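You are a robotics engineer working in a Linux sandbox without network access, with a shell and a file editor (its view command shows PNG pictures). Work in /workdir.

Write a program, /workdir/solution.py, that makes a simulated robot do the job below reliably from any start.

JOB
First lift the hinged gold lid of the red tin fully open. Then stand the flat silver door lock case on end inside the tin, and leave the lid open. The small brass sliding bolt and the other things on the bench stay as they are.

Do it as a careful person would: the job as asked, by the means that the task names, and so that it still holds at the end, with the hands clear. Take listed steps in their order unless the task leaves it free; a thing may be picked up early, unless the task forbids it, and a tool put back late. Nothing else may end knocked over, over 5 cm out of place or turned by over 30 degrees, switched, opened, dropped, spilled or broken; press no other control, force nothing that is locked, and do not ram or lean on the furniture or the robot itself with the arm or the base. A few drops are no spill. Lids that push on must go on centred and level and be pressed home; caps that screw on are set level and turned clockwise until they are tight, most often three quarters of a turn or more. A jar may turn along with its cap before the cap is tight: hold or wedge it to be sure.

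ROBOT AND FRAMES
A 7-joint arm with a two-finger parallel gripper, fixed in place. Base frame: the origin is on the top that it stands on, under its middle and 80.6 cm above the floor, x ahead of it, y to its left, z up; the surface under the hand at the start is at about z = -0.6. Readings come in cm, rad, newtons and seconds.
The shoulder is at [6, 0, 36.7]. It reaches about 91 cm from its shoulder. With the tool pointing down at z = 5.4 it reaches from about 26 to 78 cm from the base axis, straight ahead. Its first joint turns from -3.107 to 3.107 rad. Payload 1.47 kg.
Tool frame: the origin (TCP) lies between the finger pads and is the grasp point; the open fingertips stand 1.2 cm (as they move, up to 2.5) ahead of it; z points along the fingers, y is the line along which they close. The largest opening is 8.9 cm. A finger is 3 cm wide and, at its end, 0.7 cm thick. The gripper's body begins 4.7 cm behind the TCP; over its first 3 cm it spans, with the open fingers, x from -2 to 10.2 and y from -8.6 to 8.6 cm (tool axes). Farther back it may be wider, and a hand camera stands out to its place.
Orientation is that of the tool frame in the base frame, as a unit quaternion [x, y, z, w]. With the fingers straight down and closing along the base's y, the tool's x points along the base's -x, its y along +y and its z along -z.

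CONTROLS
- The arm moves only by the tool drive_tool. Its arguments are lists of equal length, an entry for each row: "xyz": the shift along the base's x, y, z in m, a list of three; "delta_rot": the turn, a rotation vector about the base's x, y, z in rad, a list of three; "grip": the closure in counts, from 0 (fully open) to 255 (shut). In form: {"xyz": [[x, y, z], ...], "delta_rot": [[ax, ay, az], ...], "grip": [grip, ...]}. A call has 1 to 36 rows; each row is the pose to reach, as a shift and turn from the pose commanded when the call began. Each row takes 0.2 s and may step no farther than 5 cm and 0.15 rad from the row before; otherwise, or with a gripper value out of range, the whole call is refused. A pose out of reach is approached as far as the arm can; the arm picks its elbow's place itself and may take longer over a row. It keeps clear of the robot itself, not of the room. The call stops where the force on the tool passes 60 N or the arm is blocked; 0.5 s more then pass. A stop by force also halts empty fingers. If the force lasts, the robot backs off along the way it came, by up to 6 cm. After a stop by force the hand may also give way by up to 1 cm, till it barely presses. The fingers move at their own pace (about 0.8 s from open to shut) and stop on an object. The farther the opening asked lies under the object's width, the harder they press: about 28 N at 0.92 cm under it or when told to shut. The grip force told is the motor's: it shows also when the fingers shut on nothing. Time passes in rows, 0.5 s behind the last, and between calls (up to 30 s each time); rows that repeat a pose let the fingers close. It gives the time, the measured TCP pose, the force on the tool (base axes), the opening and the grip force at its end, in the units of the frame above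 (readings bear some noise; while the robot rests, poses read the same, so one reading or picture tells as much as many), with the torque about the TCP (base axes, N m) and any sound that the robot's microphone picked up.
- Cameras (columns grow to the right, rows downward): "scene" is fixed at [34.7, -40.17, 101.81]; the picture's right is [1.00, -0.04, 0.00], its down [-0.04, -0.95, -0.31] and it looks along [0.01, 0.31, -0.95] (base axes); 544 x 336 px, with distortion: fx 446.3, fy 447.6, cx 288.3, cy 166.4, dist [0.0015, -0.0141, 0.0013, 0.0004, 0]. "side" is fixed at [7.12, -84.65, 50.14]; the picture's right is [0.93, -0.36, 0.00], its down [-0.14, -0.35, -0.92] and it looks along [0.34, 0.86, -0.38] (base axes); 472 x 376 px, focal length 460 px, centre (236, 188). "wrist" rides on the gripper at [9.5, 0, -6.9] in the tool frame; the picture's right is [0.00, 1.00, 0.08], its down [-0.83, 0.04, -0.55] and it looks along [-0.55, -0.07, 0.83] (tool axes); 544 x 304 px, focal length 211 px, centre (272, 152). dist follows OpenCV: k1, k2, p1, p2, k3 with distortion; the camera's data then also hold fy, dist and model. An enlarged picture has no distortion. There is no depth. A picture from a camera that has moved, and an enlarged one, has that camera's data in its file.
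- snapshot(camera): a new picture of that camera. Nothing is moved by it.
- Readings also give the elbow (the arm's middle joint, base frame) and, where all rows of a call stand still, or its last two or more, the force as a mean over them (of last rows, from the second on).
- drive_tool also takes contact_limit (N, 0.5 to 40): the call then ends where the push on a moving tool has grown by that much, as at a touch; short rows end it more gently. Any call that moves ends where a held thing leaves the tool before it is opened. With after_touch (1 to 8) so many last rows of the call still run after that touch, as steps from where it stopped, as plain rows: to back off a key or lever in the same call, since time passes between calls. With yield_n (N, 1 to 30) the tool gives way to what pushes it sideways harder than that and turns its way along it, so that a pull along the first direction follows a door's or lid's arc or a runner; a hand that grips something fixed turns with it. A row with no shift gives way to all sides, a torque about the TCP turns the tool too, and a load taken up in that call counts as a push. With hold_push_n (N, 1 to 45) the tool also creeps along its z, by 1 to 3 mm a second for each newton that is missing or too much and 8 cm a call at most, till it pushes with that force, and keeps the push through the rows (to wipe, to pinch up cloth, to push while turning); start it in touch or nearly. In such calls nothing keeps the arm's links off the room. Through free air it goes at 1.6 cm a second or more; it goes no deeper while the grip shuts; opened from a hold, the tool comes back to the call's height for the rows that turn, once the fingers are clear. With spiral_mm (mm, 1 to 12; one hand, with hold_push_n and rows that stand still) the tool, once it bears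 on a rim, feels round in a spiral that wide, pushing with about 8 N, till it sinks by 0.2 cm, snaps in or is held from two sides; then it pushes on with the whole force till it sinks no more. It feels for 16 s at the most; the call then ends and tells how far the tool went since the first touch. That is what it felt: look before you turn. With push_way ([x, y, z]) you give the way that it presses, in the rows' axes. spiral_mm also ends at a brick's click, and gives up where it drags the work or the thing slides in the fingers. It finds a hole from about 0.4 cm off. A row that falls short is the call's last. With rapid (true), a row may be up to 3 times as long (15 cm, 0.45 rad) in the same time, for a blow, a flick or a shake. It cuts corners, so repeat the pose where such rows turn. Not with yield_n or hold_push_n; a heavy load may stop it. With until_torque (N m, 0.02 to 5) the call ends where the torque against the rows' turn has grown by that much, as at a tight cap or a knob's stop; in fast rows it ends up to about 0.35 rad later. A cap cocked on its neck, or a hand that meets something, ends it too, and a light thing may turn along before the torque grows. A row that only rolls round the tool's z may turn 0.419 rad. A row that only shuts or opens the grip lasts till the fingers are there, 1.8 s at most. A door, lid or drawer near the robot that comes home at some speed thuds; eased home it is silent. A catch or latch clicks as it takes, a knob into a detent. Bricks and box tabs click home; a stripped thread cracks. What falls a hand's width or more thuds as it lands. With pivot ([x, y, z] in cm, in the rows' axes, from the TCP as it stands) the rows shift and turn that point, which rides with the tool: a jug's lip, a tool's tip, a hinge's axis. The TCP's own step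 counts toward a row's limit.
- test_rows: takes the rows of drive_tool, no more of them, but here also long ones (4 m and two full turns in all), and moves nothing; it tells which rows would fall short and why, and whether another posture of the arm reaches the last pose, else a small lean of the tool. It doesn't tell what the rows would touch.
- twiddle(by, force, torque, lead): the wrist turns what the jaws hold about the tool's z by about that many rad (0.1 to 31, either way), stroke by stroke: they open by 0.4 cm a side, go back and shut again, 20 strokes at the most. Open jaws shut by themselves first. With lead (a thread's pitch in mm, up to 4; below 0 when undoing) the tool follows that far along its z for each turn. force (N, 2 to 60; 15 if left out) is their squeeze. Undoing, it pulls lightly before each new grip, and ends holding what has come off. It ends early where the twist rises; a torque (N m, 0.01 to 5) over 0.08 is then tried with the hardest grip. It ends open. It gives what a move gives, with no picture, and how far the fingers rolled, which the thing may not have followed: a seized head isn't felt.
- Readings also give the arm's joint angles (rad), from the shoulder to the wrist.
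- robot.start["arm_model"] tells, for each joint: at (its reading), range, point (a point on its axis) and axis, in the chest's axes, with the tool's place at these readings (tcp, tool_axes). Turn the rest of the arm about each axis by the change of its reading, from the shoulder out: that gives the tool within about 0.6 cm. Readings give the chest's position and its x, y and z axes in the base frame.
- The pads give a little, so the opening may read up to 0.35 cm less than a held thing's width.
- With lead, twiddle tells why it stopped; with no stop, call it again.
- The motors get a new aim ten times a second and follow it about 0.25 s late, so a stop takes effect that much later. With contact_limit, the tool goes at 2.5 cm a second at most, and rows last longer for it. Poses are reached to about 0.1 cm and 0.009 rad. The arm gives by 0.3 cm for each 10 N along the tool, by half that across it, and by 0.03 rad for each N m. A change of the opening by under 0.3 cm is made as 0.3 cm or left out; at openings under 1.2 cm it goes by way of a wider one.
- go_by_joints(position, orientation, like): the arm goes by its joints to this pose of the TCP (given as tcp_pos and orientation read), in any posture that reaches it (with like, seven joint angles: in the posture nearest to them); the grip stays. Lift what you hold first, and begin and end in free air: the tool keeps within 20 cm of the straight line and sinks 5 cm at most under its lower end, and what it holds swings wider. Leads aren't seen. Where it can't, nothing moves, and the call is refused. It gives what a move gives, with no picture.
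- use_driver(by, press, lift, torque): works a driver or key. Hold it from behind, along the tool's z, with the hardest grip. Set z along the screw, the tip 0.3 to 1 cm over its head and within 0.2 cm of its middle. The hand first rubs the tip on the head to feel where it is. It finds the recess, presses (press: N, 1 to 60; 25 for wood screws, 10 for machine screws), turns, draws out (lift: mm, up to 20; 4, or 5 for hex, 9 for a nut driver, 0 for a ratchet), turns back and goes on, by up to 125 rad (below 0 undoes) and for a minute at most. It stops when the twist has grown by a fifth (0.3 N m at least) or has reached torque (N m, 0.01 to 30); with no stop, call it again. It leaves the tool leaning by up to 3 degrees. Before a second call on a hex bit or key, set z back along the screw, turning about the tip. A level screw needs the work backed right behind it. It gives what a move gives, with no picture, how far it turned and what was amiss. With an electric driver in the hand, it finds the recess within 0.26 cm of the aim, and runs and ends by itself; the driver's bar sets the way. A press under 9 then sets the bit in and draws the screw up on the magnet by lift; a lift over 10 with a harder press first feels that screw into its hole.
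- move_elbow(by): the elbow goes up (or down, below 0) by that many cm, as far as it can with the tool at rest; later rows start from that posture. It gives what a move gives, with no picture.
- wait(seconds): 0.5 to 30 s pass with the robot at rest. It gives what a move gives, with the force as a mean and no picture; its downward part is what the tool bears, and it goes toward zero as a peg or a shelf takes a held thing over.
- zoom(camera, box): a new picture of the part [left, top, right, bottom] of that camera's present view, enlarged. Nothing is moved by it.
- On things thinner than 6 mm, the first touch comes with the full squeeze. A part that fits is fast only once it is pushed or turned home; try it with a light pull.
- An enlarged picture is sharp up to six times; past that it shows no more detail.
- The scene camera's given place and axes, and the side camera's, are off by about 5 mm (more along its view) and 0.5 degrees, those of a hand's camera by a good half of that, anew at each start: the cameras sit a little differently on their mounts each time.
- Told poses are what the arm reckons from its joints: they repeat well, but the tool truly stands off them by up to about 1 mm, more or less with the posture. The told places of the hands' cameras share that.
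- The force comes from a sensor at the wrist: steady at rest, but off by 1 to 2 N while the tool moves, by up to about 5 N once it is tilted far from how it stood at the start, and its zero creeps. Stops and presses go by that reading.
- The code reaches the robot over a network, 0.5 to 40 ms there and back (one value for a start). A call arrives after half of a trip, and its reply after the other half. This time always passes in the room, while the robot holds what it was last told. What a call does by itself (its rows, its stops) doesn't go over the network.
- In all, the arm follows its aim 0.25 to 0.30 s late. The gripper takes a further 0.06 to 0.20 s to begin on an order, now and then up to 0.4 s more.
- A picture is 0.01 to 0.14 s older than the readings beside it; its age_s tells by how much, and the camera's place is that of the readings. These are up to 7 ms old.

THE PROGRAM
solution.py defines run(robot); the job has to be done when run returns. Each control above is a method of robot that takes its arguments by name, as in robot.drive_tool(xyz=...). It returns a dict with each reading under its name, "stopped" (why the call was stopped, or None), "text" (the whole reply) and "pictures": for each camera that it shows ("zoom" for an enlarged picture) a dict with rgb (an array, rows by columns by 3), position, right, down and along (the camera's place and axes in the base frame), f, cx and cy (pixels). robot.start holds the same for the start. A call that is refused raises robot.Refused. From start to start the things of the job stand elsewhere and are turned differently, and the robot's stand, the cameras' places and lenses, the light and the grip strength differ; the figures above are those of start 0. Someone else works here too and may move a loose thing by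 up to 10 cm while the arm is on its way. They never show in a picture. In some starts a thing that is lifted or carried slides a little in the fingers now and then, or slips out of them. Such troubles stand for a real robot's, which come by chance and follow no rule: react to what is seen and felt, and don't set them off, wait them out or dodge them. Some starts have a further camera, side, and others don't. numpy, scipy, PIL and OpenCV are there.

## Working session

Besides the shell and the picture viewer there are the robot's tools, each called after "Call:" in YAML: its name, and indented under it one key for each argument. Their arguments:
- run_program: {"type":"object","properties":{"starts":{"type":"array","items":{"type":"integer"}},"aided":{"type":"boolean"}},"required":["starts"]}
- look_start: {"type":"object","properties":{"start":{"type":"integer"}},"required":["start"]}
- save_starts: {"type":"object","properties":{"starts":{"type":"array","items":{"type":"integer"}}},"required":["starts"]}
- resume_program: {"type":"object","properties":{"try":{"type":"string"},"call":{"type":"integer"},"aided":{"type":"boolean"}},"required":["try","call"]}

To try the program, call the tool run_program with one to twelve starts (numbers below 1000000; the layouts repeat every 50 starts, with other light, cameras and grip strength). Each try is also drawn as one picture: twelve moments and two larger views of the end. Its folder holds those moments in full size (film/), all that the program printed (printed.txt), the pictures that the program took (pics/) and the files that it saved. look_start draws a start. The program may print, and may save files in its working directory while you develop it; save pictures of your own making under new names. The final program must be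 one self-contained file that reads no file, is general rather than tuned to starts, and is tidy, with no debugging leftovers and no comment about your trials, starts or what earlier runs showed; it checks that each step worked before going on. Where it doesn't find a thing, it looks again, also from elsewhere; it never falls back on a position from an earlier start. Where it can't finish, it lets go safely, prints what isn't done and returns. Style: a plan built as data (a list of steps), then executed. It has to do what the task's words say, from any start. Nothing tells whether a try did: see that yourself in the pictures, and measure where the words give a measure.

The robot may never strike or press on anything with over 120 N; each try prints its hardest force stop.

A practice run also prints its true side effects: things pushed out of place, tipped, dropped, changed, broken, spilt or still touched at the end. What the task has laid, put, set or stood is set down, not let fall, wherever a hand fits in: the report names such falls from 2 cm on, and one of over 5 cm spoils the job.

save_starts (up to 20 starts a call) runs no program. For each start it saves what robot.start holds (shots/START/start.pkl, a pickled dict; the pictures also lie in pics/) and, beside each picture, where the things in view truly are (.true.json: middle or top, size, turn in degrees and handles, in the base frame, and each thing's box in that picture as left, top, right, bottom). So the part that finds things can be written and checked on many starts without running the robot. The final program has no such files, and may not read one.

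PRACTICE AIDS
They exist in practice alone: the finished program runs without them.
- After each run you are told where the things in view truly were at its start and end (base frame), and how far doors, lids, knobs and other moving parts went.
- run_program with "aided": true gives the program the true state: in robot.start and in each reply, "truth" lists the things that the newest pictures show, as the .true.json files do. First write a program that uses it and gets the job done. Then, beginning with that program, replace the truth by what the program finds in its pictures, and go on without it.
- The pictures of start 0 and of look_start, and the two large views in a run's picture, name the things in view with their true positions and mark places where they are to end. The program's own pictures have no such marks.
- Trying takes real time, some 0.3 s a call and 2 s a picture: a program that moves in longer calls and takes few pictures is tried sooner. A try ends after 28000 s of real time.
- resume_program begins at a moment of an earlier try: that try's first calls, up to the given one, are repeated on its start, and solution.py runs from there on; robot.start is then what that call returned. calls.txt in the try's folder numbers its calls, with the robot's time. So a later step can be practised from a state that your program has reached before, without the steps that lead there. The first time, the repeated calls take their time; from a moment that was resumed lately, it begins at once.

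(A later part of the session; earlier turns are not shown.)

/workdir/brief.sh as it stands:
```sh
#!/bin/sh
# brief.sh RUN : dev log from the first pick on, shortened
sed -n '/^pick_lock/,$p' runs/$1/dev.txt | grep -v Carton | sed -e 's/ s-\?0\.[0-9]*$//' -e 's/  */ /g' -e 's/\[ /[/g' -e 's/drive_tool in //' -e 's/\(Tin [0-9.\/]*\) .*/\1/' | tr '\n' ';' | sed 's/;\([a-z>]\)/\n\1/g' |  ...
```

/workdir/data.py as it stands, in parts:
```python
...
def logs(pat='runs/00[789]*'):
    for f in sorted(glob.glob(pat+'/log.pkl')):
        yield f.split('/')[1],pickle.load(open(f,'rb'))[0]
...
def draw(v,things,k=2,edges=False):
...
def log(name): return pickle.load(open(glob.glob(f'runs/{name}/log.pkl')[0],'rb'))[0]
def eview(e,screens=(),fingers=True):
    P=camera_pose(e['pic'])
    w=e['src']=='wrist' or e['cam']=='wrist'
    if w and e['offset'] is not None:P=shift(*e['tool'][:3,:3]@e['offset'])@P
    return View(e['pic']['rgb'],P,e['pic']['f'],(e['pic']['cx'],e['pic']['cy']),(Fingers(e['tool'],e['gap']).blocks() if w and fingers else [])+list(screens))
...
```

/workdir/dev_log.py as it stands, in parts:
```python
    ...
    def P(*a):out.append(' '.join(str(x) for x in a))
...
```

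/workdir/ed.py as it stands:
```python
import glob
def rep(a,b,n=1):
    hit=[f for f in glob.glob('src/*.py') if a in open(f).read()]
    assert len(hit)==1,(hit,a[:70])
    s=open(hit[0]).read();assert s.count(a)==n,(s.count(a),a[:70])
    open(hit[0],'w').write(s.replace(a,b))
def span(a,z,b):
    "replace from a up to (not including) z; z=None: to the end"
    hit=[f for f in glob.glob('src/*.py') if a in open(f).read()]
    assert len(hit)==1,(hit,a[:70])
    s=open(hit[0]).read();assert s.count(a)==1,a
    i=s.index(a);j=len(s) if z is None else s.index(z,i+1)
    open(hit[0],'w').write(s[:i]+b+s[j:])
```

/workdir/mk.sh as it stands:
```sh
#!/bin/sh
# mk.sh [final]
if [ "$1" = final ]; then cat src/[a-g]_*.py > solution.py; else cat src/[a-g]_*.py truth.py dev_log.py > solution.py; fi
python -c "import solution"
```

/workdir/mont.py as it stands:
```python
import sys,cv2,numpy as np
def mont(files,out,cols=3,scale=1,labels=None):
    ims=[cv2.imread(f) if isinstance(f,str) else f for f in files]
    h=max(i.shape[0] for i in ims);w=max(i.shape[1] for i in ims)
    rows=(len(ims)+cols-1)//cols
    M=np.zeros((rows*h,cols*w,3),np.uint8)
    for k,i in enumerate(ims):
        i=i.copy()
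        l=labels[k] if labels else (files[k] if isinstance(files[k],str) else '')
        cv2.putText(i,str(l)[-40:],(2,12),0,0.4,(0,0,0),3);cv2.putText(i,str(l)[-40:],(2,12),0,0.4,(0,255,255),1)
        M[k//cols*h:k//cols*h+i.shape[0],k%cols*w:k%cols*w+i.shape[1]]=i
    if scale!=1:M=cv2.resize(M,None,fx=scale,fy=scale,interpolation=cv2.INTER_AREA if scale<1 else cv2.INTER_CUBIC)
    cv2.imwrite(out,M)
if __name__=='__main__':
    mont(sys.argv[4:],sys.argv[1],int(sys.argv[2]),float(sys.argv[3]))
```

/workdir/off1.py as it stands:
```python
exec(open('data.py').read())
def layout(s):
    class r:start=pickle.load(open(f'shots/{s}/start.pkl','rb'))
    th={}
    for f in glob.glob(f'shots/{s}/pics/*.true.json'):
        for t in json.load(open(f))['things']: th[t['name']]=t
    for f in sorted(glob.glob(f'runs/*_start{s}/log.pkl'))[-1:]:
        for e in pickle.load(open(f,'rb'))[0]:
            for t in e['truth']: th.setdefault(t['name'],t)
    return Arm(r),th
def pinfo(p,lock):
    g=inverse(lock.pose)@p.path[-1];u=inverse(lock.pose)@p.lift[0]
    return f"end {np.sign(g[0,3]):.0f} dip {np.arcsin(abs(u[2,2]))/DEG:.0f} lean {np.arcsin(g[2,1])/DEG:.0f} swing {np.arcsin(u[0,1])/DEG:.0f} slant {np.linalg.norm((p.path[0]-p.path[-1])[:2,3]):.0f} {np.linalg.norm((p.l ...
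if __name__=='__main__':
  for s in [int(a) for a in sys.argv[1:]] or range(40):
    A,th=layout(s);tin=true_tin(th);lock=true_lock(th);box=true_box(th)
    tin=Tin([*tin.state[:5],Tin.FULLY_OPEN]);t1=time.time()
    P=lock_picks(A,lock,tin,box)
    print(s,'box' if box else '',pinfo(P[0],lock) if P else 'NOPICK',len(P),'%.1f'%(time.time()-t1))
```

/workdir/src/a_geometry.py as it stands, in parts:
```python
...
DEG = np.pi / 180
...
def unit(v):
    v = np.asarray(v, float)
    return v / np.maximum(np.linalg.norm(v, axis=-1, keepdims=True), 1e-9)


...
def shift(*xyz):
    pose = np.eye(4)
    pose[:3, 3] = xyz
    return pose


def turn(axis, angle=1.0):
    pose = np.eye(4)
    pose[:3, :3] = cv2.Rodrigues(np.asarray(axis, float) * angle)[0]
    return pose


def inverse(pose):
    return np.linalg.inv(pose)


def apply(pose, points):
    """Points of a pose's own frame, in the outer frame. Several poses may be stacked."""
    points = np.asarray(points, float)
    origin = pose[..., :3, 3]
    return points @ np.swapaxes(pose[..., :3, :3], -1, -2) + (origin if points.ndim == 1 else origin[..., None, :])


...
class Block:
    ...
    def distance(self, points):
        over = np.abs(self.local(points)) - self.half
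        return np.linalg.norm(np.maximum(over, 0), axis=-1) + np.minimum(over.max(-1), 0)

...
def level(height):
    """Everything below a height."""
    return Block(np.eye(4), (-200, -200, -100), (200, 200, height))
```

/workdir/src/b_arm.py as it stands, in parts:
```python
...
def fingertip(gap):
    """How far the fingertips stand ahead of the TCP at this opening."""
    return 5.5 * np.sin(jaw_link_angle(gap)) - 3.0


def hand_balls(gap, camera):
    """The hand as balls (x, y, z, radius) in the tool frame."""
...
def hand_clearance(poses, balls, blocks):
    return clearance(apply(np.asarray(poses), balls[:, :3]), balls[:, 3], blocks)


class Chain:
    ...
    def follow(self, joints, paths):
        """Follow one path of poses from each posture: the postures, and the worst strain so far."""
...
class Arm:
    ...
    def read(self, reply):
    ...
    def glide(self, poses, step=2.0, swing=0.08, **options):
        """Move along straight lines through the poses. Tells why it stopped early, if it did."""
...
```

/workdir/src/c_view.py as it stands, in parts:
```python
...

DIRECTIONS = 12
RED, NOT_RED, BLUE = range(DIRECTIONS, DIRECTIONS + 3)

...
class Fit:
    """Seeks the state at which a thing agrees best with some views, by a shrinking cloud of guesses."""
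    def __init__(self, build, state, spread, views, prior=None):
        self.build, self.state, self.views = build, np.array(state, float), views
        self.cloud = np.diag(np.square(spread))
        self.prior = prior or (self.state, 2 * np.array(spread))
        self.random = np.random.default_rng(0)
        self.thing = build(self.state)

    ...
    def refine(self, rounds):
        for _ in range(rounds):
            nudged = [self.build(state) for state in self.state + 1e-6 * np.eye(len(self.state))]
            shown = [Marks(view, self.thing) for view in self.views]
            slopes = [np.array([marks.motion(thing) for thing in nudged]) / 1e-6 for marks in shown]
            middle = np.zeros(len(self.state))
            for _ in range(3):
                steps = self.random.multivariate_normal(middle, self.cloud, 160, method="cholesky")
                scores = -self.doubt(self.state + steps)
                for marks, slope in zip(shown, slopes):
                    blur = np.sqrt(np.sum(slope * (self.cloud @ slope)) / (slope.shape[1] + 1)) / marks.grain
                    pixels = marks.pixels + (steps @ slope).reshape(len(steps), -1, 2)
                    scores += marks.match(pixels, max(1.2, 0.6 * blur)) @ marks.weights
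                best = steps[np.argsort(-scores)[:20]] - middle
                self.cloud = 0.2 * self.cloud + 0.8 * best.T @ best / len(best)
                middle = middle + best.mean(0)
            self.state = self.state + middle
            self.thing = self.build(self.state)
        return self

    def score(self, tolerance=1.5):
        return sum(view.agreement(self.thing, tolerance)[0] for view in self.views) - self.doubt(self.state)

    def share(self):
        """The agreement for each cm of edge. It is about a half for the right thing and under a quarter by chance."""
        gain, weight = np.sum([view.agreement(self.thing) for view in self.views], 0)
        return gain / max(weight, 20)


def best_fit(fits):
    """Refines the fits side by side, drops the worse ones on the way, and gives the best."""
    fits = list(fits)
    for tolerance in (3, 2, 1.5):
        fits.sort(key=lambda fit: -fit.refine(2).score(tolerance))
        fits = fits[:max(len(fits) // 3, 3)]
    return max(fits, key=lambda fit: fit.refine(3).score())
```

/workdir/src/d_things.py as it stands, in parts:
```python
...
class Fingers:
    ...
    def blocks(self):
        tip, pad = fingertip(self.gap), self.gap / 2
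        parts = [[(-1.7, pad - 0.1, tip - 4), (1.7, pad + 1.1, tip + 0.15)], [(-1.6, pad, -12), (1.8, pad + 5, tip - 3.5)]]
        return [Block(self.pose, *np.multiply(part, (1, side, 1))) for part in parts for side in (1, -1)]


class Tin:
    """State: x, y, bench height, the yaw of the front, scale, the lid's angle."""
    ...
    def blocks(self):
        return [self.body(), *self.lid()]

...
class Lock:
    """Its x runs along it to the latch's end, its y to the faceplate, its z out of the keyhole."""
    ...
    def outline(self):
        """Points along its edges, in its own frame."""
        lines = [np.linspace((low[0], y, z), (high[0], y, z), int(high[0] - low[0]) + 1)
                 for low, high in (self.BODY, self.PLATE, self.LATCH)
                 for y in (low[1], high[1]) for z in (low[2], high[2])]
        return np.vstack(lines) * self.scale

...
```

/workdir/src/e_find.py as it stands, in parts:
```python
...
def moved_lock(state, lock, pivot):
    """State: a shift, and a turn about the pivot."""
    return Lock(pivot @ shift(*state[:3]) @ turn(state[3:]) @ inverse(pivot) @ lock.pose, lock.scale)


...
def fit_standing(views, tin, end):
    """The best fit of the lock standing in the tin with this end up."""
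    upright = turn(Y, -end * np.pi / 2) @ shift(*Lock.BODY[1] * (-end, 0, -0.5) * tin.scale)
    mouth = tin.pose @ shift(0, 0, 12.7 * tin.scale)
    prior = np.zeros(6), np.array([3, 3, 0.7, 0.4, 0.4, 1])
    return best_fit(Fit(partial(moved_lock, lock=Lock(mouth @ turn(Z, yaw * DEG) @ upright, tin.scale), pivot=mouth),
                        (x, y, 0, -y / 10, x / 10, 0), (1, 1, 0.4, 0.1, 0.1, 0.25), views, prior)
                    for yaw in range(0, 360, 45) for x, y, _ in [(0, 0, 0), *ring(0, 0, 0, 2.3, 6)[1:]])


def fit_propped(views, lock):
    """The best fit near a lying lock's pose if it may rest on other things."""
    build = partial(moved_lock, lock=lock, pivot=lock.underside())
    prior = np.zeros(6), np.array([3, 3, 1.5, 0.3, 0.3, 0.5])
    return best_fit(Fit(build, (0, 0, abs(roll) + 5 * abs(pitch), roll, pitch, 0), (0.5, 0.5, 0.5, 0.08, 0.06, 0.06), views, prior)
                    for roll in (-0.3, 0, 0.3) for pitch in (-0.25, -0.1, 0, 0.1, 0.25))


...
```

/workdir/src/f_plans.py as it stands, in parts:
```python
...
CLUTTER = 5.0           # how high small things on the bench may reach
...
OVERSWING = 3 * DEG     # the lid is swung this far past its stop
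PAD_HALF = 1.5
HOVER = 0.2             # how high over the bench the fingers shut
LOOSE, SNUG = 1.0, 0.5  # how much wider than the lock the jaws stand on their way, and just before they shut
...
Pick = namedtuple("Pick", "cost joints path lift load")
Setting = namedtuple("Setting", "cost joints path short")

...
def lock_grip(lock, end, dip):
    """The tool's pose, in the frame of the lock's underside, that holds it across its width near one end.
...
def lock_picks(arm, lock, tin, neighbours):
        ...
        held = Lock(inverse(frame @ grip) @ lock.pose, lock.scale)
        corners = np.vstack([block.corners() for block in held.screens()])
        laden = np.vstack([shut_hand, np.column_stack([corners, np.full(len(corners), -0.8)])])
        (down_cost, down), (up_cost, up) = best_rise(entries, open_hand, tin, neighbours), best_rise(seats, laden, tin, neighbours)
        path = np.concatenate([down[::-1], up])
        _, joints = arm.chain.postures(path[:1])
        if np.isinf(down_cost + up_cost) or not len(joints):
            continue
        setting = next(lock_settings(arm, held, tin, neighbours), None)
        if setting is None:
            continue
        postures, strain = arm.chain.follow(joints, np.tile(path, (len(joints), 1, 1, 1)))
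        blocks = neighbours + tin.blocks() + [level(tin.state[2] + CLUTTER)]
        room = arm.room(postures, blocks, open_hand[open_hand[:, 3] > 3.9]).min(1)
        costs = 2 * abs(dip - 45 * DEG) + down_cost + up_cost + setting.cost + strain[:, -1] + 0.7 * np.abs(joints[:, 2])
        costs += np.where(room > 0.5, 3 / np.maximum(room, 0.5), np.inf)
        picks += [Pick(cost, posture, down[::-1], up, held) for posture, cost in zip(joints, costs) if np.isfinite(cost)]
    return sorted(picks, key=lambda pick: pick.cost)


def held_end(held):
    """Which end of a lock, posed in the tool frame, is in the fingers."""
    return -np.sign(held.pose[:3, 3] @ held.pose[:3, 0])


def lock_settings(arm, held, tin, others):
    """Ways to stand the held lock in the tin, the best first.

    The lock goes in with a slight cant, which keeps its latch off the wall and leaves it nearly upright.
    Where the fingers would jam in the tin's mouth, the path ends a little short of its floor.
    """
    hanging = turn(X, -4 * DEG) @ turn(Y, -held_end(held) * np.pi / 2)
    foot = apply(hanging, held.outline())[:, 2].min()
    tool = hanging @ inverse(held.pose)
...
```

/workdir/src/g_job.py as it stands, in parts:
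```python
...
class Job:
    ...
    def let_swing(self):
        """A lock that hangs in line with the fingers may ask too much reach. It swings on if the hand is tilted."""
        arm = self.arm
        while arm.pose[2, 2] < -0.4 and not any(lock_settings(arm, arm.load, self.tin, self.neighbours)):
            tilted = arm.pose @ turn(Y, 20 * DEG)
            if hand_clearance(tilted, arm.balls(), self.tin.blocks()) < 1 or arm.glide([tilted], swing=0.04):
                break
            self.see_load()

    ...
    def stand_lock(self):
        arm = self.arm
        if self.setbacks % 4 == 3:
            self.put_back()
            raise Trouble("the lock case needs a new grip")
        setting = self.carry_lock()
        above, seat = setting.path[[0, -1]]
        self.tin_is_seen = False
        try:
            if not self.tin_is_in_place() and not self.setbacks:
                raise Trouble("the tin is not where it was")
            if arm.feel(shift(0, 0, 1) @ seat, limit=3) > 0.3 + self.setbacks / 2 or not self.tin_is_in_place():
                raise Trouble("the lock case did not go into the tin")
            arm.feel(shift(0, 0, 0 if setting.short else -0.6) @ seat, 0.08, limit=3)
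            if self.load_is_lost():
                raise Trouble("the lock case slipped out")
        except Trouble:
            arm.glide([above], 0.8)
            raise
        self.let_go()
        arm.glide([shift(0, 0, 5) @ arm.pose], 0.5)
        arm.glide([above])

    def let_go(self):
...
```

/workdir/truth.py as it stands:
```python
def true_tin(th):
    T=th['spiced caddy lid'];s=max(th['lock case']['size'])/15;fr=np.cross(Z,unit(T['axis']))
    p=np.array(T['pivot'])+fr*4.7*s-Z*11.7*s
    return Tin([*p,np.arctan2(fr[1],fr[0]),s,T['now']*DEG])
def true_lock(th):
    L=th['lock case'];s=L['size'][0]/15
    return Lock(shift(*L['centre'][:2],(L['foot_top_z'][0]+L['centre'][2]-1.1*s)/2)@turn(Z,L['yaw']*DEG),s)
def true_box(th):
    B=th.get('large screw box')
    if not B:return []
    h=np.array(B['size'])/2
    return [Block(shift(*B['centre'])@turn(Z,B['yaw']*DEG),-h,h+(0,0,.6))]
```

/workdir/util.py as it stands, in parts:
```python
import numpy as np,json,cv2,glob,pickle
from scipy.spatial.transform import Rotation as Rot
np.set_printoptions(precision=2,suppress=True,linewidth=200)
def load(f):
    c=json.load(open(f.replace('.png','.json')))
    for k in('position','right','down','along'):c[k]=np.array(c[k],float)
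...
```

```bash
cd /workdir && cp src/* src_v2/ && cat > /tmp/e.py <<'E'
from ed import *
rep('"cost joints path short")','"cost joints path short retreat")')
span('def lock_settings(arm',None,'''def hanging_tool(held, cant):
    """The tool's pose that holds the lock on end over the origin, its top canted towards its faceplate's side, which is y."""
    hanging = turn(X, -cant) @ turn(Y, -held_end(held) * np.pi / 2)
    tool = hanging @ inverse(held.pose)
    pads = apply(tool, (PAD_HALF, 0, fingertip(held.width)))
    return shift(-apply(hanging, Z)[0], -pads[1], -apply(hanging, held.outline())[:, 2].min()) @ tool


def way_to_wall(locks, tin):
    """For poses of the lock in the tin's frame: the way from its back edge to the wall behind it, at the rim."""
    back = unit(-locks[:, :3, 1] * (1, 1, 0))
    edge = apply(locks, np.array([(0, Lock.BODY[0, 1], z) for z in Lock.BODY[:, 2]]) * tin.scale)
    edge += locks[:, None, :3, 0] * (Tin.HEIGHT * tin.scale - edge[..., 2:]) / locks[:, None, 2:3, 0]
    heading = back[:, None, :2] + 1e-9
    distances = (np.sign(heading) * (Tin.HALF - Tin.WALL) * tin.scale - edge[..., :2]) / heading
    return back * distances.min((1, 2))[:, None]


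def lock_settings(arm, held, tin, others):
    """Ways to stand the held lock in the tin, the best first.

    The lock stands on the tip of its faceplate and needs a wall behind its back. So it goes in canted, its foot
    near that wall, and on their retreat the opened fingers rise over the rim and ease it upright against the wall.
    Where the fingers would jam in the tin's mouth, the path ends a little short of the floor.
    """
    nudges = np.array(list(product(np.linspace(-2, 2, 9), (-0.75, -0.5, -0.25, 0, 0.25), (0, 0.5, 1.2))))
    floor = shift(0, 0, Tin.WALL * tin.scale)
    tools = np.concatenate([np.array([floor @ shift(*nudge) for nudge in nudges]) @ hanging_tool(held, cant) for cant in CANTS])
    cants, nudges = np.repeat(CANTS, len(nudges)), np.tile(nudges, (len(CANTS), 1))
    balls, opened = arm.balls(held.width + SNUG, held), arm.balls(held.width + 1.5)
    walls, lid = tin.walls(), tin.lid()
    rises = np.array([shift(0, 0, height) for height in (Tin.HEIGHT * tin.scale + 2.5, 10, 7, 4, 2, 0)])
    drafts = []
    for yaw in np.arange(24) * 15 * DEG:
        local = turn(Z, yaw) @ tools
        ways = way_to_wall(local @ held.pose, tin)
        leans = np.linalg.norm(ways, axis=1) / (Tin.HEIGHT * tin.scale) - cants
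        poses = tin.pose @ local
        room = np.minimum(hand_clearance(poses, balls, walls), hand_clearance(poses, balls, lid[:1]) - 0.2)
        cost = np.where(room > 0.1, 6 * np.maximum(0.5 - room, 0), np.inf) + np.abs(nudges) @ (0.3, 0, 5) + 14 * np.abs(leans)
        best = np.argmin(cost)
        if np.isinf(cost[best]) or hand_clearance(rises @ poses[best], balls, lid).min() < 0.3:
            continue
        lowest = (apply(local[best], opened[:, :3])[:, 2] - opened[:, 3])[opened[:, 3] < 0.45].min()
        rise, way = max(Tin.HEIGHT * tin.scale - lowest, 0), 1.15 * tin.pose[:3, :3] @ ways[best]
        retreats = np.array([[shift(0, 0, rise), *shift(*part * way + rise * Z) @ rises[::-1]] for part in (1, 0.7, 0.4, 0)]) @ poses[best]
        shortened = np.argmax([*hand_clearance(retreats[:-1], opened, lid).min(1) > 0.25, True])
        drafts.append(Setting(cost[best] + 0.7 * shortened + 0.8 * abs(np.sin(2 * yaw)), None, rises @ poses[best],
                              nudges[best, 2], retreats[shortened]))
    if not drafts:
        return []
    paths = np.array([[*draft.path, *draft.retreat[:4]] for draft in drafts])
    index, joints = arm.chain.postures(paths[:, 0])
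    if not len(index):
        return []
    postures, strain = arm.chain.follow(joints, paths[index])
    bulk = balls[balls[:, 3] > 1]
    room = np.minimum(arm.room(postures, others + tin.blocks(), bulk),
                      arm.room(postures, [level(tin.state[2] + CLUTTER)], bulk) + 1).min(1)
    costs = np.array([draft.cost for draft in drafts])[index] + strain[:, -1] + 0.7 * np.abs(joints[:, 2])
    costs += np.where(room > 0.4, 1 / np.maximum(room, 0.4), np.inf)
    order = np.argsort(costs + 0.25 * np.linalg.norm(joints - arm.joints, axis=1))
    return [drafts[index[best]]._replace(cost=costs[best], joints=joints[best]) for best in order if np.isfinite(costs[best])]


''')
rep('''        setting = next(lock_settings(arm, held, tin, neighbours), None)
        if setting is None:''','''        settings = lock_settings(arm, held, tin, neighbours)
        if not settings:''')
rep("up_cost + setting.cost","up_cost + settings[0].cost")
rep("not any(lock_settings(arm, arm.load, self.tin, self.neighbours))","not lock_settings(arm, arm.load, self.tin, self.neighbours)")
rep("PAD_HALF = 1.5\n","CANTS = np.array([2, 5, 8, 11]) * DEG\nPAD_HALF = 1.5\n")
rep('''        arm.glide([shift(0, 0, 5) @ arm.pose], 0.5)
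        arm.glide([above])
''','''        over_rim, eased, *away = shift(0, 0, arm.pose[2, 3] - seat[2, 3]) @ setting.retreat
        arm.glide([over_rim], 0.3)
        arm.asked_gap += 1
        arm.glide([eased], 0.15)
        arm.glide(away, 1)
''')
E
python /tmp/e.py && ./mk.sh && cat > off2.py <<'E'
exec(open('off1.py').read().split("if __name__")[0])
def sinfo(st,h,tin):
    L=inverse(tin.pose)@st.path[-1]@h.pose;w=np.linalg.norm(way_to_wall(L[None],tin));cant=-np.arcsin(L[2,1])
    return 'c%.1f yaw %4.0f cant %2.0f lean %2.0f short %.1f ease %.1f'%(st.cost,np.arctan2(-L[0,1],L[1,1])/DEG,cant/DEG,(w/11.5/tin.scale-cant)/DEG,st.short,np.linalg.norm((st.retreat[1]-st.retreat[0])[:3,3])/w/1.15)
for s in [int(a) for a in sys.argv[1:]] or range(40):
    A,th=layout(s);tin=true_tin(th);lock=true_lock(th);box=true_box(th)
    tin=Tin([*tin.state[:5],Tin.FULLY_OPEN]);t=time.time()
    held=Lock(inverse(lock_grip(lock,-1,45*DEG)),lock.scale);o=[]
    for d in (0,60):
        h=moved_lock(np.array([0,0,0,0,-d*DEG,0]),held,shift(-1.1,0,fingertip(held.width)-.4))
        st=lock_settings(A,h,tin,box);o.append(sinfo(st[0],h,tin) if st else '  --')
    print(s,'s%.2f'%tin.scale,' | '.join(o),'%.1fs'%(time.time()-t))
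E
(python off2.py $(seq 0 9) > /tmp/a & python off2.py $(seq 10 19) > /tmp/b; wait); cat /tmp/a /tmp/b
```

```text
Traceback (most recent call last):
  File "<string>", line 1, in <module>
    import solution
  File "/workdir/solution.py", line 1034
    shortened = np.argmax([*hand_clearance(retreats[:-1], opened, lid).min(1) > 0.25, True])
                                                                              ^
SyntaxError: invalid syntax
Traceback (most recent call last):
  File "/workdir/off2.py", line 1, in <module>
    exec(open('off1.py').read().split("if __name__")[0])
    ~~~~^^^^^^^^^^^^^^^^^^^^^^^^^^^^^^^^^^^^^^^^^^^^^^^^
  File "<string>", line 1, in <module>
  File "<string>", line 2, in <module>
  File "<string>", line 208
    shortened = np.argmax([*hand_clearance(retreats[:-1], opened, lid).min(1) > 0.25, True])
                                                                              ^
SyntaxError: invalid syntax
Traceback (most recent call last):
  File "/workdir/off2.py", line 1, in <module>
    exec(open('off1.py').read().split("if __name__")[0])
    ~~~~^^^^^^^^^^^^^^^^^^^^^^^^^^^^^^^^^^^^^^^^^^^^^^^^
  File "<string>", line 1, in <module>
  File "<string>", line 2, in <module>
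  File "<string>", line 208
    shortened = np.argmax([*hand_clearance(retreats[:-1], opened, lid).min(1) > 0.25, True])
                                                                              ^
SyntaxError: invalid syntax
```

```bash
cd /workdir && python - <<'E'
from ed import *
rep("np.argmax([*hand_clearance(retreats[:-1], opened, lid).min(1) > 0.25, True])","np.argmax(np.append(hand_clearance(retreats[:-1], opened, lid).min(1) > 0.25, True))")
E
./mk.sh; cat > off2.py <<'E'
exec(open('off1.py').read().split("if __name__")[0])
def sinfo(st,h,tin):
    L=inverse(tin.pose)@st.path[-1]@h.pose;w=np.linalg.norm(way_to_wall(L[None],tin));cant=-np.arcsin(L[2,1])
    return 'c%.1f yaw %4.0f cant %2.0f lean %2.0f short %.1f ease %.1f'%(st.cost,np.arctan2(-L[0,1],L[1,1])/DEG,cant/DEG,(w/11.5/tin.scale-cant)/DEG,st.short,np.linalg.norm((st.retreat[1]-st.retreat[0])[:3,3])/w/1.15)
for s in [int(a) for a in sys.argv[1:]] or range(40):
    A,th=layout(s);tin=true_tin(th);lock=true_lock(th);box=true_box(th)
    tin=Tin([*tin.state[:5],Tin.FULLY_OPEN]);t=time.time()
    held=Lock(inverse(lock_grip(lock,-1,45*DEG)),lock.scale);o=[]
    for d in (0,60):
        h=moved_lock(np.array([0,0,0,0,-d*DEG,0]),held,shift(-1.1,0,fingertip(held.width)-.4))
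        st=lock_settings(A,h,tin,box);o.append(sinfo(st[0],h,tin) if st else '  --')
    print(s,'s%.2f'%tin.scale,' | '.join(o),'%.1fs'%(time.time()-t))
E
(python off2.py $(seq 0 6) > /tmp/a & python off2.py $(seq 7 13) > /tmp/b; wait); cat /tmp/a /tmp/b
```

```text
0 s0.96 c3.3 yaw  -15 cant  8 lean  1 short 0.0 ease 1.0 | c2.6 yaw   -0 cant  5 lean  1 short 0.0 ease 1.0 2.7s
1 s1.02 c2.8 yaw  -15 cant  8 lean  0 short 0.0 ease 1.0 | c2.1 yaw   -0 cant  5 lean  1 short 0.0 ease 1.0 2.7s
2 s1.03 c2.7 yaw   60 cant 11 lean -0 short 0.0 ease 1.0 | c2.6 yaw -105 cant  8 lean  1 short 0.0 ease 0.4 2.6s
3 s1.07 c2.5 yaw   60 cant 11 lean  0 short 0.0 ease 1.0 | c1.8 yaw    0 cant  8 lean  0 short 0.0 ease 1.0 2.6s
4 s0.93 c3.9 yaw   60 cant  8 lean  2 short 0.0 ease 1.0 | c2.5 yaw -165 cant  5 lean  2 short 0.0 ease 1.0 2.6s
5 s1.07 c2.3 yaw  -15 cant  8 lean  0 short 0.0 ease 1.0 | c2.4 yaw   -0 cant  8 lean  0 short 0.0 ease 1.0 2.7s
6 s0.99 c3.2 yaw  -30 cant 11 lean  0 short 0.0 ease 1.0 | c2.2 yaw   -0 cant  5 lean  1 short 0.0 ease 1.0 2.7s
7 s0.99 c3.0 yaw  -15 cant  8 lean  0 short 0.0 ease 1.0 | c3.0 yaw -150 cant  5 lean  2 short 0.0 ease 1.0 2.7s
8 s0.98 c3.6 yaw   30 cant  2 lean  1 short 0.0 ease 1.0 | c2.0 yaw  135 cant  8 lean  2 short 0.0 ease 1.0 2.8s
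9 s0.98 c3.4 yaw   75 cant  8 lean  0 short 0.0 ease 1.0 | c2.0 yaw  135 cant  8 lean  2 short 0.0 ease 1.0 2.7s
10 s1.06 c2.5 yaw   60 cant 11 lean  0 short 0.0 ease 1.0 | c2.4 yaw  120 cant  5 lean  2 short 0.0 ease 1.0 2.6s
11 s0.96 c3.6 yaw   75 cant  8 lean  1 short 0.0 ease 1.0 | c2.2 yaw  135 cant  8 lean  1 short 0.0 ease 1.0 2.6s
12 s1.03 c2.8 yaw   60 cant 11 lean -0 short 0.0 ease 1.0 | c2.1 yaw   -0 cant  5 lean  1 short 0.0 ease 1.0 2.6s
13 s1.01 c3.1 yaw   60 cant  8 lean  3 short 0.0 ease 1.0 | c2.1 yaw    0 cant  5 lean  1 short 0.0 ease 1.0 2.7s
```

```bash
cd /workdir && python - <<'E'
from ed import *
rep('''arm.balls(held.width + 1.5)
''','''hand_balls(held.width + 1.5, arm.camera)
    balls[:, 3] = np.maximum(balls[:, 3], 0.4)
''')
E
./mk.sh; python off2.py 7 2 11 6 27 37; cat > /tmp/t.py <<'E'
exec(open('data.py').read())
l=log('012_start11');ims=[]
tin=Tin(l[24]['tin']);vs=[eview(l[i],tin.walls()+tin.lid()) for i in (23,24,25)];f=fit_standing(vs,tin,-1)
ims+=[draw(v,[f.thing],1) for v in vs]
l=log('012_start7');tin=Tin(l[29]['tin']);vs=[eview(l[i],tin.walls()+tin.lid()) for i in (28,29)];f=fit_standing(vs,tin,-1)
ims+=[draw(v,[f.thing],1) for v in vs]
mont(ims,'/tmp/m.png',3,.8)
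E
python /tmp/t.py; tail -4 runs/012_start11/dev.txt
```

```text
7 s0.99 c3.8 yaw  -15 cant  8 lean  1 short 0.0 ease 1.0 | c3.9 yaw -150 cant  5 lean  4 short 0.0 ease 0.7 2.5s
2 s1.03 c3.9 yaw   30 cant  2 lean  3 short 0.0 ease 1.0 | c3.0 yaw   -0 cant  5 lean  3 short 0.0 ease 1.0 2.6s
11 s0.96 c4.9 yaw   60 cant  5 lean  5 short 0.0 ease 1.0 | c3.3 yaw  120 cant  2 lean  4 short 0.0 ease 1.0 2.6s
6 s0.99 c4.0 yaw  -15 cant  8 lean  1 short 0.0 ease 1.0 | c3.4 yaw   -0 cant  5 lean  3 short 0.0 ease 1.0 2.6s
27 s1.05 c4.1 yaw  -45 cant  2 lean  4 short 0.0 ease 1.0 |   -- 2.4s
37 s0.93 c5.8 yaw  -15 cant  8 lean  1 short 0.5 ease 1.0 | c5.8 yaw -120 cant  5 lean  5 short 0.0 ease 0.0 2.6s
  [193] Lock 0.14/120 [-1.31  0.17 -0.1  -0.01 -0.03  0.04] err [-2.   -1.47  0.14] s0.002
  [194] Lock 0.46/113 [ 1.45 -2.42 -0.5   0.15  0.21  0.38] err [-0.07  0.09 -0.07] s0.002
>> Done: the lid is open and the lock case stands in the tin.
end #437 1073s
```

View /tmp/m.png

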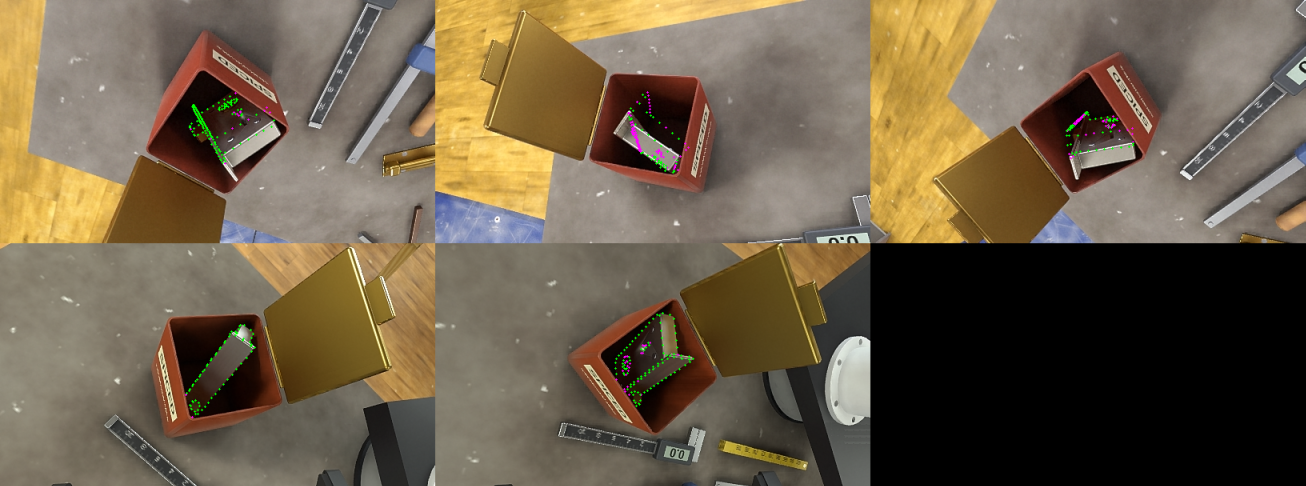

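```bash
cd /workdir && python - <<'E'
from ed import *
rep('''        self.cloud = np.diag(np.square(spread))
''','''        self.spread, self.cloud = spread, np.diag(np.square(spread))
''')
rep('''        self.random = np.random.default_rng(0)
''','')
rep("self.random.multivariate_normal","RANDOM.multivariate_normal")
rep("DIRECTIONS = 12\n","RANDOM = np.random.default_rng(0)\nDIRECTIONS = 12\n")
span("def best_fit(fits):",None,'''def best_fit(fits, restarts=1):
    """Refines the fits side by side and drops the worse ones on the way. Then it starts anew all round the best."""
    fits = list(fits)
    for tolerance in (3, 2, 1.5):
        fits.sort(key=lambda fit: -fit.refine(2).score(tolerance))
        fits = fits[:max(len(fits) // 3, 3)]
    best = max(fits, key=lambda fit: fit.refine(3).score())
    if not restarts:
        return best
    nearby = [Fit(best.build, RANDOM.normal(best.state, best.spread), best.spread, best.views, best.prior) for _ in range(12)]
    return max(best, best_fit(nearby, restarts - 1), key=Fit.score)


''')
span('''    return best_fit(Fit(partial(moved_lock, lock=Lock(mouth''','def fit_propped','''    builds = [partial(moved_lock, lock=Lock(mouth @ turn(Z, yaw * DEG) @ upright, tin.scale), pivot=mouth) for yaw in range(0, 360, 20)]
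    return best_fit((Fit(build, (x, y, 0, -y / 10, x / 10, 0), (0.7, 0.7, 0.4, 0.08, 0.08, 0.15), views, prior)
                     for build in builds for x, y in product((-1.8, 0, 1.8), repeat=2)), restarts=2)


''')
E
./mk.sh; cat > off3.py <<'E'
exec(open('data.py').read())
for name,l in logs(sys.argv[1]):
    k=max(i for i,e in enumerate(l) if e['tag']=='find_tin');e=l[k+1];tin=Tin(e['tin']);t=time.time()
    vs=[eview(l[i],tin.walls()+tin.lid()) for i in (k+1,k+2)];f=fit_standing(vs,tin,-1)
    pen=lambda f:min(b.distance(apply(f.thing.pose,f.thing.outline())).min() for b in tin.walls())
    out=lambda f,tin:(lambda P:np.abs(P[P[:,2]<11*tin.scale,:2]).max()-4.2*tin.scale)(apply(inverse(tin.pose)@f.thing.pose,f.thing.outline()))
    o='%s %.2f lean %.0f out %.1f %.0fs'%(name,f.share(),np.arccos(abs(f.thing.pose[2,0]))/DEG,out(f,tin),time.time()-t)
    k=min(i for i,e in enumerate(l) if e['step']=='pick_lock');tin=Tin(l[k]['tin'])
    vs=[eview(l[i],tin.walls()+tin.lid()) for i in (k-1,k-2)];f=fit_standing(vs,tin,-1)
    print(o,'| empty %.2f out %.1f'%(f.share(),out(f,tin)))
E
python off3.py 'runs/012*'
```

```text
012_start1 0.39 lean 23 out -0.1 3s | empty 0.21 out 1.4
012_start11 0.49 lean 14 out -0.1 3s | empty 0.16 out 0.0
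012_start2 0.46 lean 22 out 0.0 3s | empty 0.15 out 1.6
012_start27 0.49 lean 13 out -0.1 3s | empty 0.28 out 1.4
012_start4 0.49 lean 17 out 0.0 3s | empty 0.13 out 1.3
012_start5 0.48 lean 17 out 0.2 4s | empty 0.18 out 2.5
012_start6 0.48 lean 22 out 0.1 4s | empty 0.25 out 0.9
012_start7 0.51 lean 22 out 0.0 3s | empty 0.17 out 1.7
```

Call:
run_program:
  starts: [7,2,8,9]
  aided: true

```text
start 7: the program ran to its end; ended at 217 s after 134 calls; force stops 0; side effects: none; picture: runs/013_start7/film.png
truly, at the start (base frame, cm): spiced caddy lid middle [31.5, -19.4, 11.1], turned to -0.0 degrees (shut 0.0, open 105.0); lock case middle [68.0, -3.0, 0.4], turned -10.0 degrees; spiced tea caddy middle [31.4, -19.4, 5.0], turned 94.0 degrees; digital caliper middle [33.8, -9.3, -0.2], turned -49.0 degrees; blue clamp jaw middle [40.8, 1.3, 0.2], slid to -3.34 (shut -3.3, open 10.5)
truly, at the end (base frame, cm): spiced caddy lid middle [25.0, -19.7, 15.4], turned to 104.7 degrees (shut 0.0, open 105.0); lock case middle [30.0, -19.8, 6.3], turned 80.0 degrees; inside of the spiced caddy top [31.2, -19.3, -0.5], turned 93.0 degrees; spiced tea caddy middle [31.2, -19.3, 5.0], turned 93.0 degrees; lock latch middle [30.3, -16.4, 4.5], slid to 0.15 (shut 0.0, open 1.1); digital caliper middle [33.8, -9.3, -0.2], turned -49.0 degrees; caliper jaw middle [30.8, -3.8, 0.0], slid to -0.0 (shut 0.0, open 11.0); blue clamp jaw middle [40.8, 1.3, 0.2], slid to -3.34 (shut -3.3, open 10.5); sliding clamp middle [41.6, -0.5, 0.2], turned -33.0 degrees; bolt knob middle [53.4, 3.6, 0.7], slid to -0.0 (shut 0.0, open 3.2); barrel bolt middle [53.5, 3.1, 0.3], turned -76.0 degrees; gauge fence middle [41.7, 10.2, 1.4], slid to 0.0 (shut 0.0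, open 8.1); door spindle middle [67.7, -7.8, -0.3], turned -9.0 degrees; door spindle middle [70.8, -12.1, -0.3], turned 15.0 degrees; pencil gauge middle [40.6, 13.0, 1.3], turned -69.0 degrees; top leg of the rule middle [16.8, 9.1, 0.5], turned to 0.0 degrees (shut 0.0, open 180.0)
truly, parts that move: spiced caddy lid turns from 0 (shut) to 105 (open) degrees: -0 at the start, -0 to 105 on the way, 104.7 at the end; blue clamp jaw slides from -33 (shut) to 105 (open) mm: -33.4 at the start, -33.4 to -33.4 on the way, -33.4 at the end; caliper jaw slides from 0 (shut) to 110 (open) mm: -0 at the start, -0 to -0 on the way, -0 at the end; top leg of the rule turns from 0 (shut) to 180 (open) degrees: 0 at the start, 0 to 0 on the way, 0 at the end; third leg of the rule turns from 0 (shut) to 180 (open) degrees: 0 at the start, 0 to 0 on the way, 0 at the end; gauge fence slides from 0 (shut) to 81 (open) mm: 0 at the start, 0 to 0 on the way, 0 at the end; second leg of the rule turns from 0 (shut) to 180 (open) degrees: 0 at the start, 0 to 0 on the way, 0 at the end; bolt knob slides from 0 (shut) to 32 (open) mm: -0 at the start, -0 to -0 on the way, -0 at the end
Done: the lid is open and the lock case stands in the tin.

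start 2: the program ran to its end; ended at 170 s after 101 calls; force stops 0; side effects: none; picture: runs/013_start2/film.png
truly, at the start (base frame, cm): spiced caddy lid middle [6.3, -56.9, 11.5], turned to -0.0 degrees (shut 0.0, open 105.0); lock case middle [48.8, -51.6, 0.3], turned -38.0 degrees; spiced tea caddy middle [6.2, -56.8, 5.1], turned 52.0 degrees; digital caliper middle [12.1, -35.3, -0.4], turned -49.0 degrees; caliper jaw middle [9.0, -29.8, -0.1], slid to -0.0 (shut 0.0, open 11.0); blue clamp jaw middle [26.9, -31.9, 0.1], slid to -3.28 (shut -3.3, open 10.3); sliding clamp middle [26.0, -33.5, 0.1], turned -87.0 degrees
truly, at the end (base frame, cm): spiced caddy lid middle [0.3, -51.9, 15.9], turned to 103.5 degrees (shut 0.0, open 105.0); lock case middle [5.9, -56.1, 5.8], turned 113.0 degrees; spiced tea caddy middle [5.5, -55.6, 5.1], turned 55.0 degrees; lock latch middle [5.5, -52.2, 4.6], slid to -0.0 (shut 0.0, open 1.1); digital caliper middle [12.1, -35.3, -0.4], turned -49.0 degrees; caliper jaw middle [9.0, -29.8, -0.1], slid to -0.0 (shut 0.0, open 11.0)
truly, parts that move: spiced caddy lid turns from 0 (shut) to 105 (open) degrees: -0 at the start, -0 to 105 on the way, 103.5 at the end; caliper jaw slides from 0 (shut) to 110 (open) mm: -0 at the start, -0 to -0 on the way, -0 at the end; blue clamp jaw slides from -33 (shut) to 103 (open) mm: -32.8 at the start, -32.8 to -32.8 on the way, -32.8 at the end; gauge fence slides from 0 (shut) to 75 (open) mm: 0 at the start, 0 to 0 on the way, 0 at the end; bevel tongue turns from 0 (shut) to 90 (open) degrees: 0 at the start, 0 to 0 on the way, 0 at the end; strap hinge leaf turns from 0 (shut) to 175 (open) degrees: -0 at the start, -0 to -0 on the way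, -0 at the end; red clamp jaw slides from -33 (shut) to 103 (open) mm: -32.8 at the start, -32.8 to -32.8 on the way, -32.8 at the end; steel butt hinge leaf turns from 0 (shut) to 175 (open) degrees: -0 at the start, -0 to -0 on the way, -0 at the end
Done: the lid is open and the lock case stands in the tin.

start 8: the program ran to its end; ended at 258 s after 160 calls; force stops 0; side effects: none; picture: runs/013_start8/film.png
truly, at the start (base frame, cm): spiced caddy lid middle [13.2, -57.6, 11.7], turned to -0.0 degrees (shut 0.0, open 105.0); lock case middle [43.8, -56.5, 1.1], turned -48.0 degrees; inside of the spiced caddy top [13.3, -57.6, 0.2], turned -137.0 degrees
truly, at the end (base frame, cm): spiced caddy lid middle [17.5, -62.5, 15.9], turned to 105.0 degrees (shut 0.0, open 105.0); lock case middle [13.2, -57.4, 6.3], turned -90.0 degrees; inside of the spiced caddy top [13.4, -57.9, 0.2], turned -138.0 degrees; spiced tea caddy middle [13.4, -57.9, 5.6], turned -138.0 degrees; lock latch middle [13.4, -61.1, 5.1], slid to -0.0 (shut 0.0, open 1.1); bolt knob middle [30.7, -48.9, 1.4], slid to -0.0 (shut 0.0, open 3.2); barrel bolt middle [30.8, -49.4, 0.9], turned -80.0 degrees; digital caliper middle [13.0, -38.1, 0.5], turned -83.0 degrees; blue clamp jaw middle [25.1, -35.3, 1.0], slid to -3.62 (shut -3.6, open 11.4); caliper jaw middle [13.5, -31.9, 0.7], slid to -0.0 (shut 0.0, open 11.0); sliding clamp middle [23.9, -36.9, 1.0], turned -93.0 degrees; gauge fence middle [32.4, -30.6, 2.2], slid to 0.0 (shut 0.0, open 8.6); door spindle middle [39.3, -60.7, 0.4], turned -54.0 degrees; pencil gauge middle [32.6, -27.4, 2.1], turned -93.0 degrees; door spindle middle [38.4, -66.1, 0.4], turned -18.0 degrees; strap hinge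 leaf middle [40.8, -30.7, 0.2], turned to -0.0 degrees (shut 0.0, open 175.0)
truly, parts that move: spiced caddy lid turns from 0 (shut) to 105 (open) degrees: -0 at the start, -0 to 105 on the way, 105 at the end; bevel tongue turns from 0 (shut) to 90 (open) degrees: 0 at the start, 0 to 0 on the way, 0 at the end; gauge fence slides from 0 (shut) to 86 (open) mm: 0 at the start, 0 to 0 on the way, 0 at the end; steel butt hinge leaf turns from 0 (shut) to 175 (open) degrees: -0 at the start, -0 to -0 on the way, -0 at the end; red clamp jaw slides from -36 (shut) to 114 (open) mm: -36.2 at the start, -36.2 to -36.2 on the way, -36.2 at the end; strap hinge leaf turns from 0 (shut) to 175 (open) degrees: -0 at the start, -0 to -0 on the way, -0 at the end; brass butt hinge leaf turns from 0 (shut) to 175 (open) degrees: -0 at the start, -0 to -0 on the way, -0 at the end; caliper jaw slides from 0 (shut) to 110 (open) mm: -0 at the start, -0 to -0 on the way, -0 at the end
Could not pick up the lock case: the lock case does not sit in the fingers as it should
Done: the lid is open and the lock case stands in the tin.

start 9: the program ran to its end; ended at 206 s after 124 calls; force stops 0; side effects: none; picture: runs/013_start9/film.png
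truly, at the start (base frame, cm): spiced caddy lid middle [9.2, -58.4, 11.3], turned to -0.0 degrees (shut 0.0, open 105.0); lock case middle [50.8, -50.6, 0.6], turned -41.0 degrees; sliding clamp middle [29.1, -33.6, 0.5], turned -84.0 degrees; caliper jaw middle [15.3, -33.3, 0.3], slid to -0.0 (shut 0.0, open 11.0); blue clamp jaw middle [30.0, -31.9, 0.5], slid to -3.39 (shut -3.4, open 10.7); digital caliper middle [15.4, -39.5, 0.1], turned -78.0 degrees; gauge fence middle [37.3, -24.8, 1.6], slid to 0.0 (shut 0.0, open 7.9); pencil gauge middle [36.6, -21.9, 1.5], turned -75.0 degrees; top leg of the rule middle [15.6, -11.0, 0.7], turned to -0.0 degrees (shut 0.0, open 180.0); third leg of the rule middle [15.6, -11.0, 0.4], turned to 0.0 degrees (shut 0.0, open 180.0); second leg of the rule middle [15.6, -11.0, 0.1], turned to 0.0 degrees (shut 0.0, open 180.0); bolt knob middle [39.4, -38.4, 0.9], slid to -0.0 (shut 0.0, open 3.1); folding rule middle [15.6, -11.0, -0.3], turned -85.0 degrees; red clamp jaw middle [25.3, -7.8, 0.5], slid to -3.39 (shut -3.4, open 10.7); barrel bolt middle [39.9, -38.7, 0.5], turned -30.0 degrees; sliding clamp middle [24.4, -9.5, 0.5], turned -85.0 degrees
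truly, at the end (base frame, cm): spiced caddy lid middle [6.6, -63.9, 15.5], turned to 104.0 degrees (shut 0.0, open 105.0); lock case middle [10.0, -59.6, 7.1], turned 138.0 degrees; inside of the spiced caddy top [9.2, -58.4, -0.2], turned 154.0 degrees; lock latch middle [7.4, -57.8, 4.8], slid to -0.0 (shut 0.0, open 1.1); spiced tea caddy middle [9.2, -58.4, 5.2], turned 154.0 degrees; digital caliper middle [15.4, -39.5, 0.1], turned -78.0 degrees; caliper jaw middle [15.3, -33.3, 0.3], slid to -0.0 (shut 0.0, open 11.0); blue clamp jaw middle [30.0, -31.9, 0.5], slid to -3.39 (shut -3.4, open 10.7); bolt knob middle [39.4, -38.4, 0.9], slid to -0.0 (shut 0.0, open 3.1); sliding clamp middle [29.1, -33.6, 0.5], turned -84.0 degrees; barrel bolt middle [39.9, -38.7, 0.5], turned -30.0 degrees
truly, parts that move: spiced caddy lid turns from 0 (shut) to 105 (open) degrees: -0 at the start, -0 to 105 on the way, 104 at the end; caliper jaw slides from 0 (shut) to 110 (open) mm: -0 at the start, -0 to -0 on the way, -0 at the end; blue clamp jaw slides from -34 (shut) to 107 (open) mm: -33.9 at the start, -33.9 to -33.9 on the way, -33.9 at the end; gauge fence slides from 0 (shut) to 79 (open) mm: 0 at the start, 0 to 0 on the way, 0 at the end; top leg of the rule turns from 0 (shut) to 180 (open) degrees: -0 at the start, -0 to -0 on the way, -0 at the end; third leg of the rule turns from 0 (shut) to 180 (open) degrees: 0 at the start, 0 to 0 on the way, 0 at the end; second leg of the rule turns from 0 (shut) to 180 (open) degrees: 0 at the start, 0 to 0 on the way, 0 at the end; bolt knob slides from 0 (shut) to 31 (open) mm: -0 at the start, -0 to -0 on the way, -0 at the end
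Done: the lid is open and the lock case stands in the tin.
```

```bash
cd /workdir && for s in 7 2 8 9; do echo == $s; ./brief.sh 013_start$s | grep -A2 '^stand_lock' | sed 's/refused[^;]*;//g' | cut -c1-600; done; grep "left the tool" runs/013_start8/dev.txt;  python off3.py 'runs/013*'
```

```text
== 7
stand_lock #91 172s; c5.5 short 0.5 [-0.73 0.09 -0.68]; [23] Lock 0.50/67 [-0.17 0. -0.15 -0. 0.01 -0. ] err [-0.03 0.03 0.13]; [24] Tin 0.52/38; [25] Tin 0.58/63
find_tin #109 219s;  nothing moved;  nothing moved;  nothing moved; [27] Tin 0.51/225
find_lock #128 244s; [29] Lock 0.49/112 [-1.82 -1.55 -0.31 0.23 -0.07 0.15] err [0.1 -0.03 -0.16]
== 2
stand_lock #64 130s; c3.5 short 0.0 [-0.11 -0.77 -0.63]; [18] Lock 0.53/71 [0.71 -0.02 0.61 -0. -0.03 -0. ] err [0.05 0.02 0.06]; c2.2 short 0.0 [-0.3 -0.69 -0.66]; [19] Lock 0.51/75 [0.67 0.01 0.55 -0. -0.02 0. ] err [0.16 0.05 0.16]; [20] Tin 0.45/66; [21] Tin 0.43/61; stop#82 row 15: TOUCH [7.6, -56.17, 13.18] [0.1, -0.6, -3.4] [0.04, 0.04, -0.05]; stop#83 row 4: TOUCH [7.71, -56.16, 13.19] [-0.1, -0.6, -3.3] [0.05, 0.04, -0.04]; left 0.75 [-0.1 -0.6 -3.3]
find_tin #87 193s; [23] Tin 0.43/224
find_lock #95 205s; [25] Lock 0.43/74 [2.33 -1.48 -1.32 0.21 0.4 -0.15] err [-0.07 0.04 0.11]
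== 8
stand_lock #123 238s; c4.5 short 0.0 [-0.46 -0.5 -0.74]; [29] Lock 0.54/63 [-0.12 -0.02 -0.08 -0.03 -0.19 -0.01] err [0.05 0.05 0.07]; c4.1 short 0.0 [-0.48 -0.28 -0.83]; [30] Lock 0.59/64 [-0.14 -0.03 -0.08 -0.01 -0.19 0.01] err [0.02 -0.03 0.1 ]; [31] Tin 0.56/59; [32] Tin 0.57/73; stop#141 row 14: TOUCH [12.32, -56.95, 12.58] [-0.6, 0.0, -1.7] [-0.03, 0.07, -0.02]; stop#142 row 4: TOUCH [12.34, -56.96, 12.58] [-0.1, 0.1, -1.7] [-0.05, 0.13, -0.05]; left 0.82 [-0.1 0.1 -1.7]
find_tin #146 289s; [34] Tin 0.54/242
find_lock #154 298s; [36] Lock 0.45/81 [1.81 -1.65 -1.06 0.23 0.31 -0.18] err [-0.13 -0.03 0.21]
== 9
stand_lock #89 171s; c4.4 short 0.0 [-0.71 0.12 -0.7 ]; [22] Lock 0.51/71 [0.14 0.04 -0.09 -0. 0.03 0. ] err [0.1 0.03 -0.01]; [23] Tin 0.58/40; [24] Tin 0.57/58; stop#103 row 16: TOUCH [10.0, -57.28, 12.01] [0.2, 0.2, -2.4] [0.07, -0.07, -0.02]; stop#104 row 4: TOUCH [9.96, -57.29, 11.99] [0.1, 0.1, -2.0] [0.08, -0.01, -0.04]; left 0.67 [0.1 0.1 -2. ]
find_tin #108 220s; [26] Tin 0.51/240
find_lock #117 231s; [28] Lock 0.46/110 [-1.29 -1.56 0.14 0.08 -0.03 0.12] err [-0.09 0.01 -0.23]
  stop#88 drive_tool in row 14: the held thing left the tool; the commanded pose is now the measured on [40.87, -53.13, 12.64] [-0.2, 0.3, 0.4] [-0.01, 0.0, -0.03]
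013_start2 0.43 lean 26 out 0.3 3s | empty 0.22 out 1.5
013_start7 0.49 lean 14 out 0.0 3s | empty 0.15 out 1.7
013_start8 0.45 lean 22 out 0.0 3s | empty 0.12 out 1.1
013_start9 0.46 lean 5 out -0.1 3s | empty 0.21 out -0.0
```

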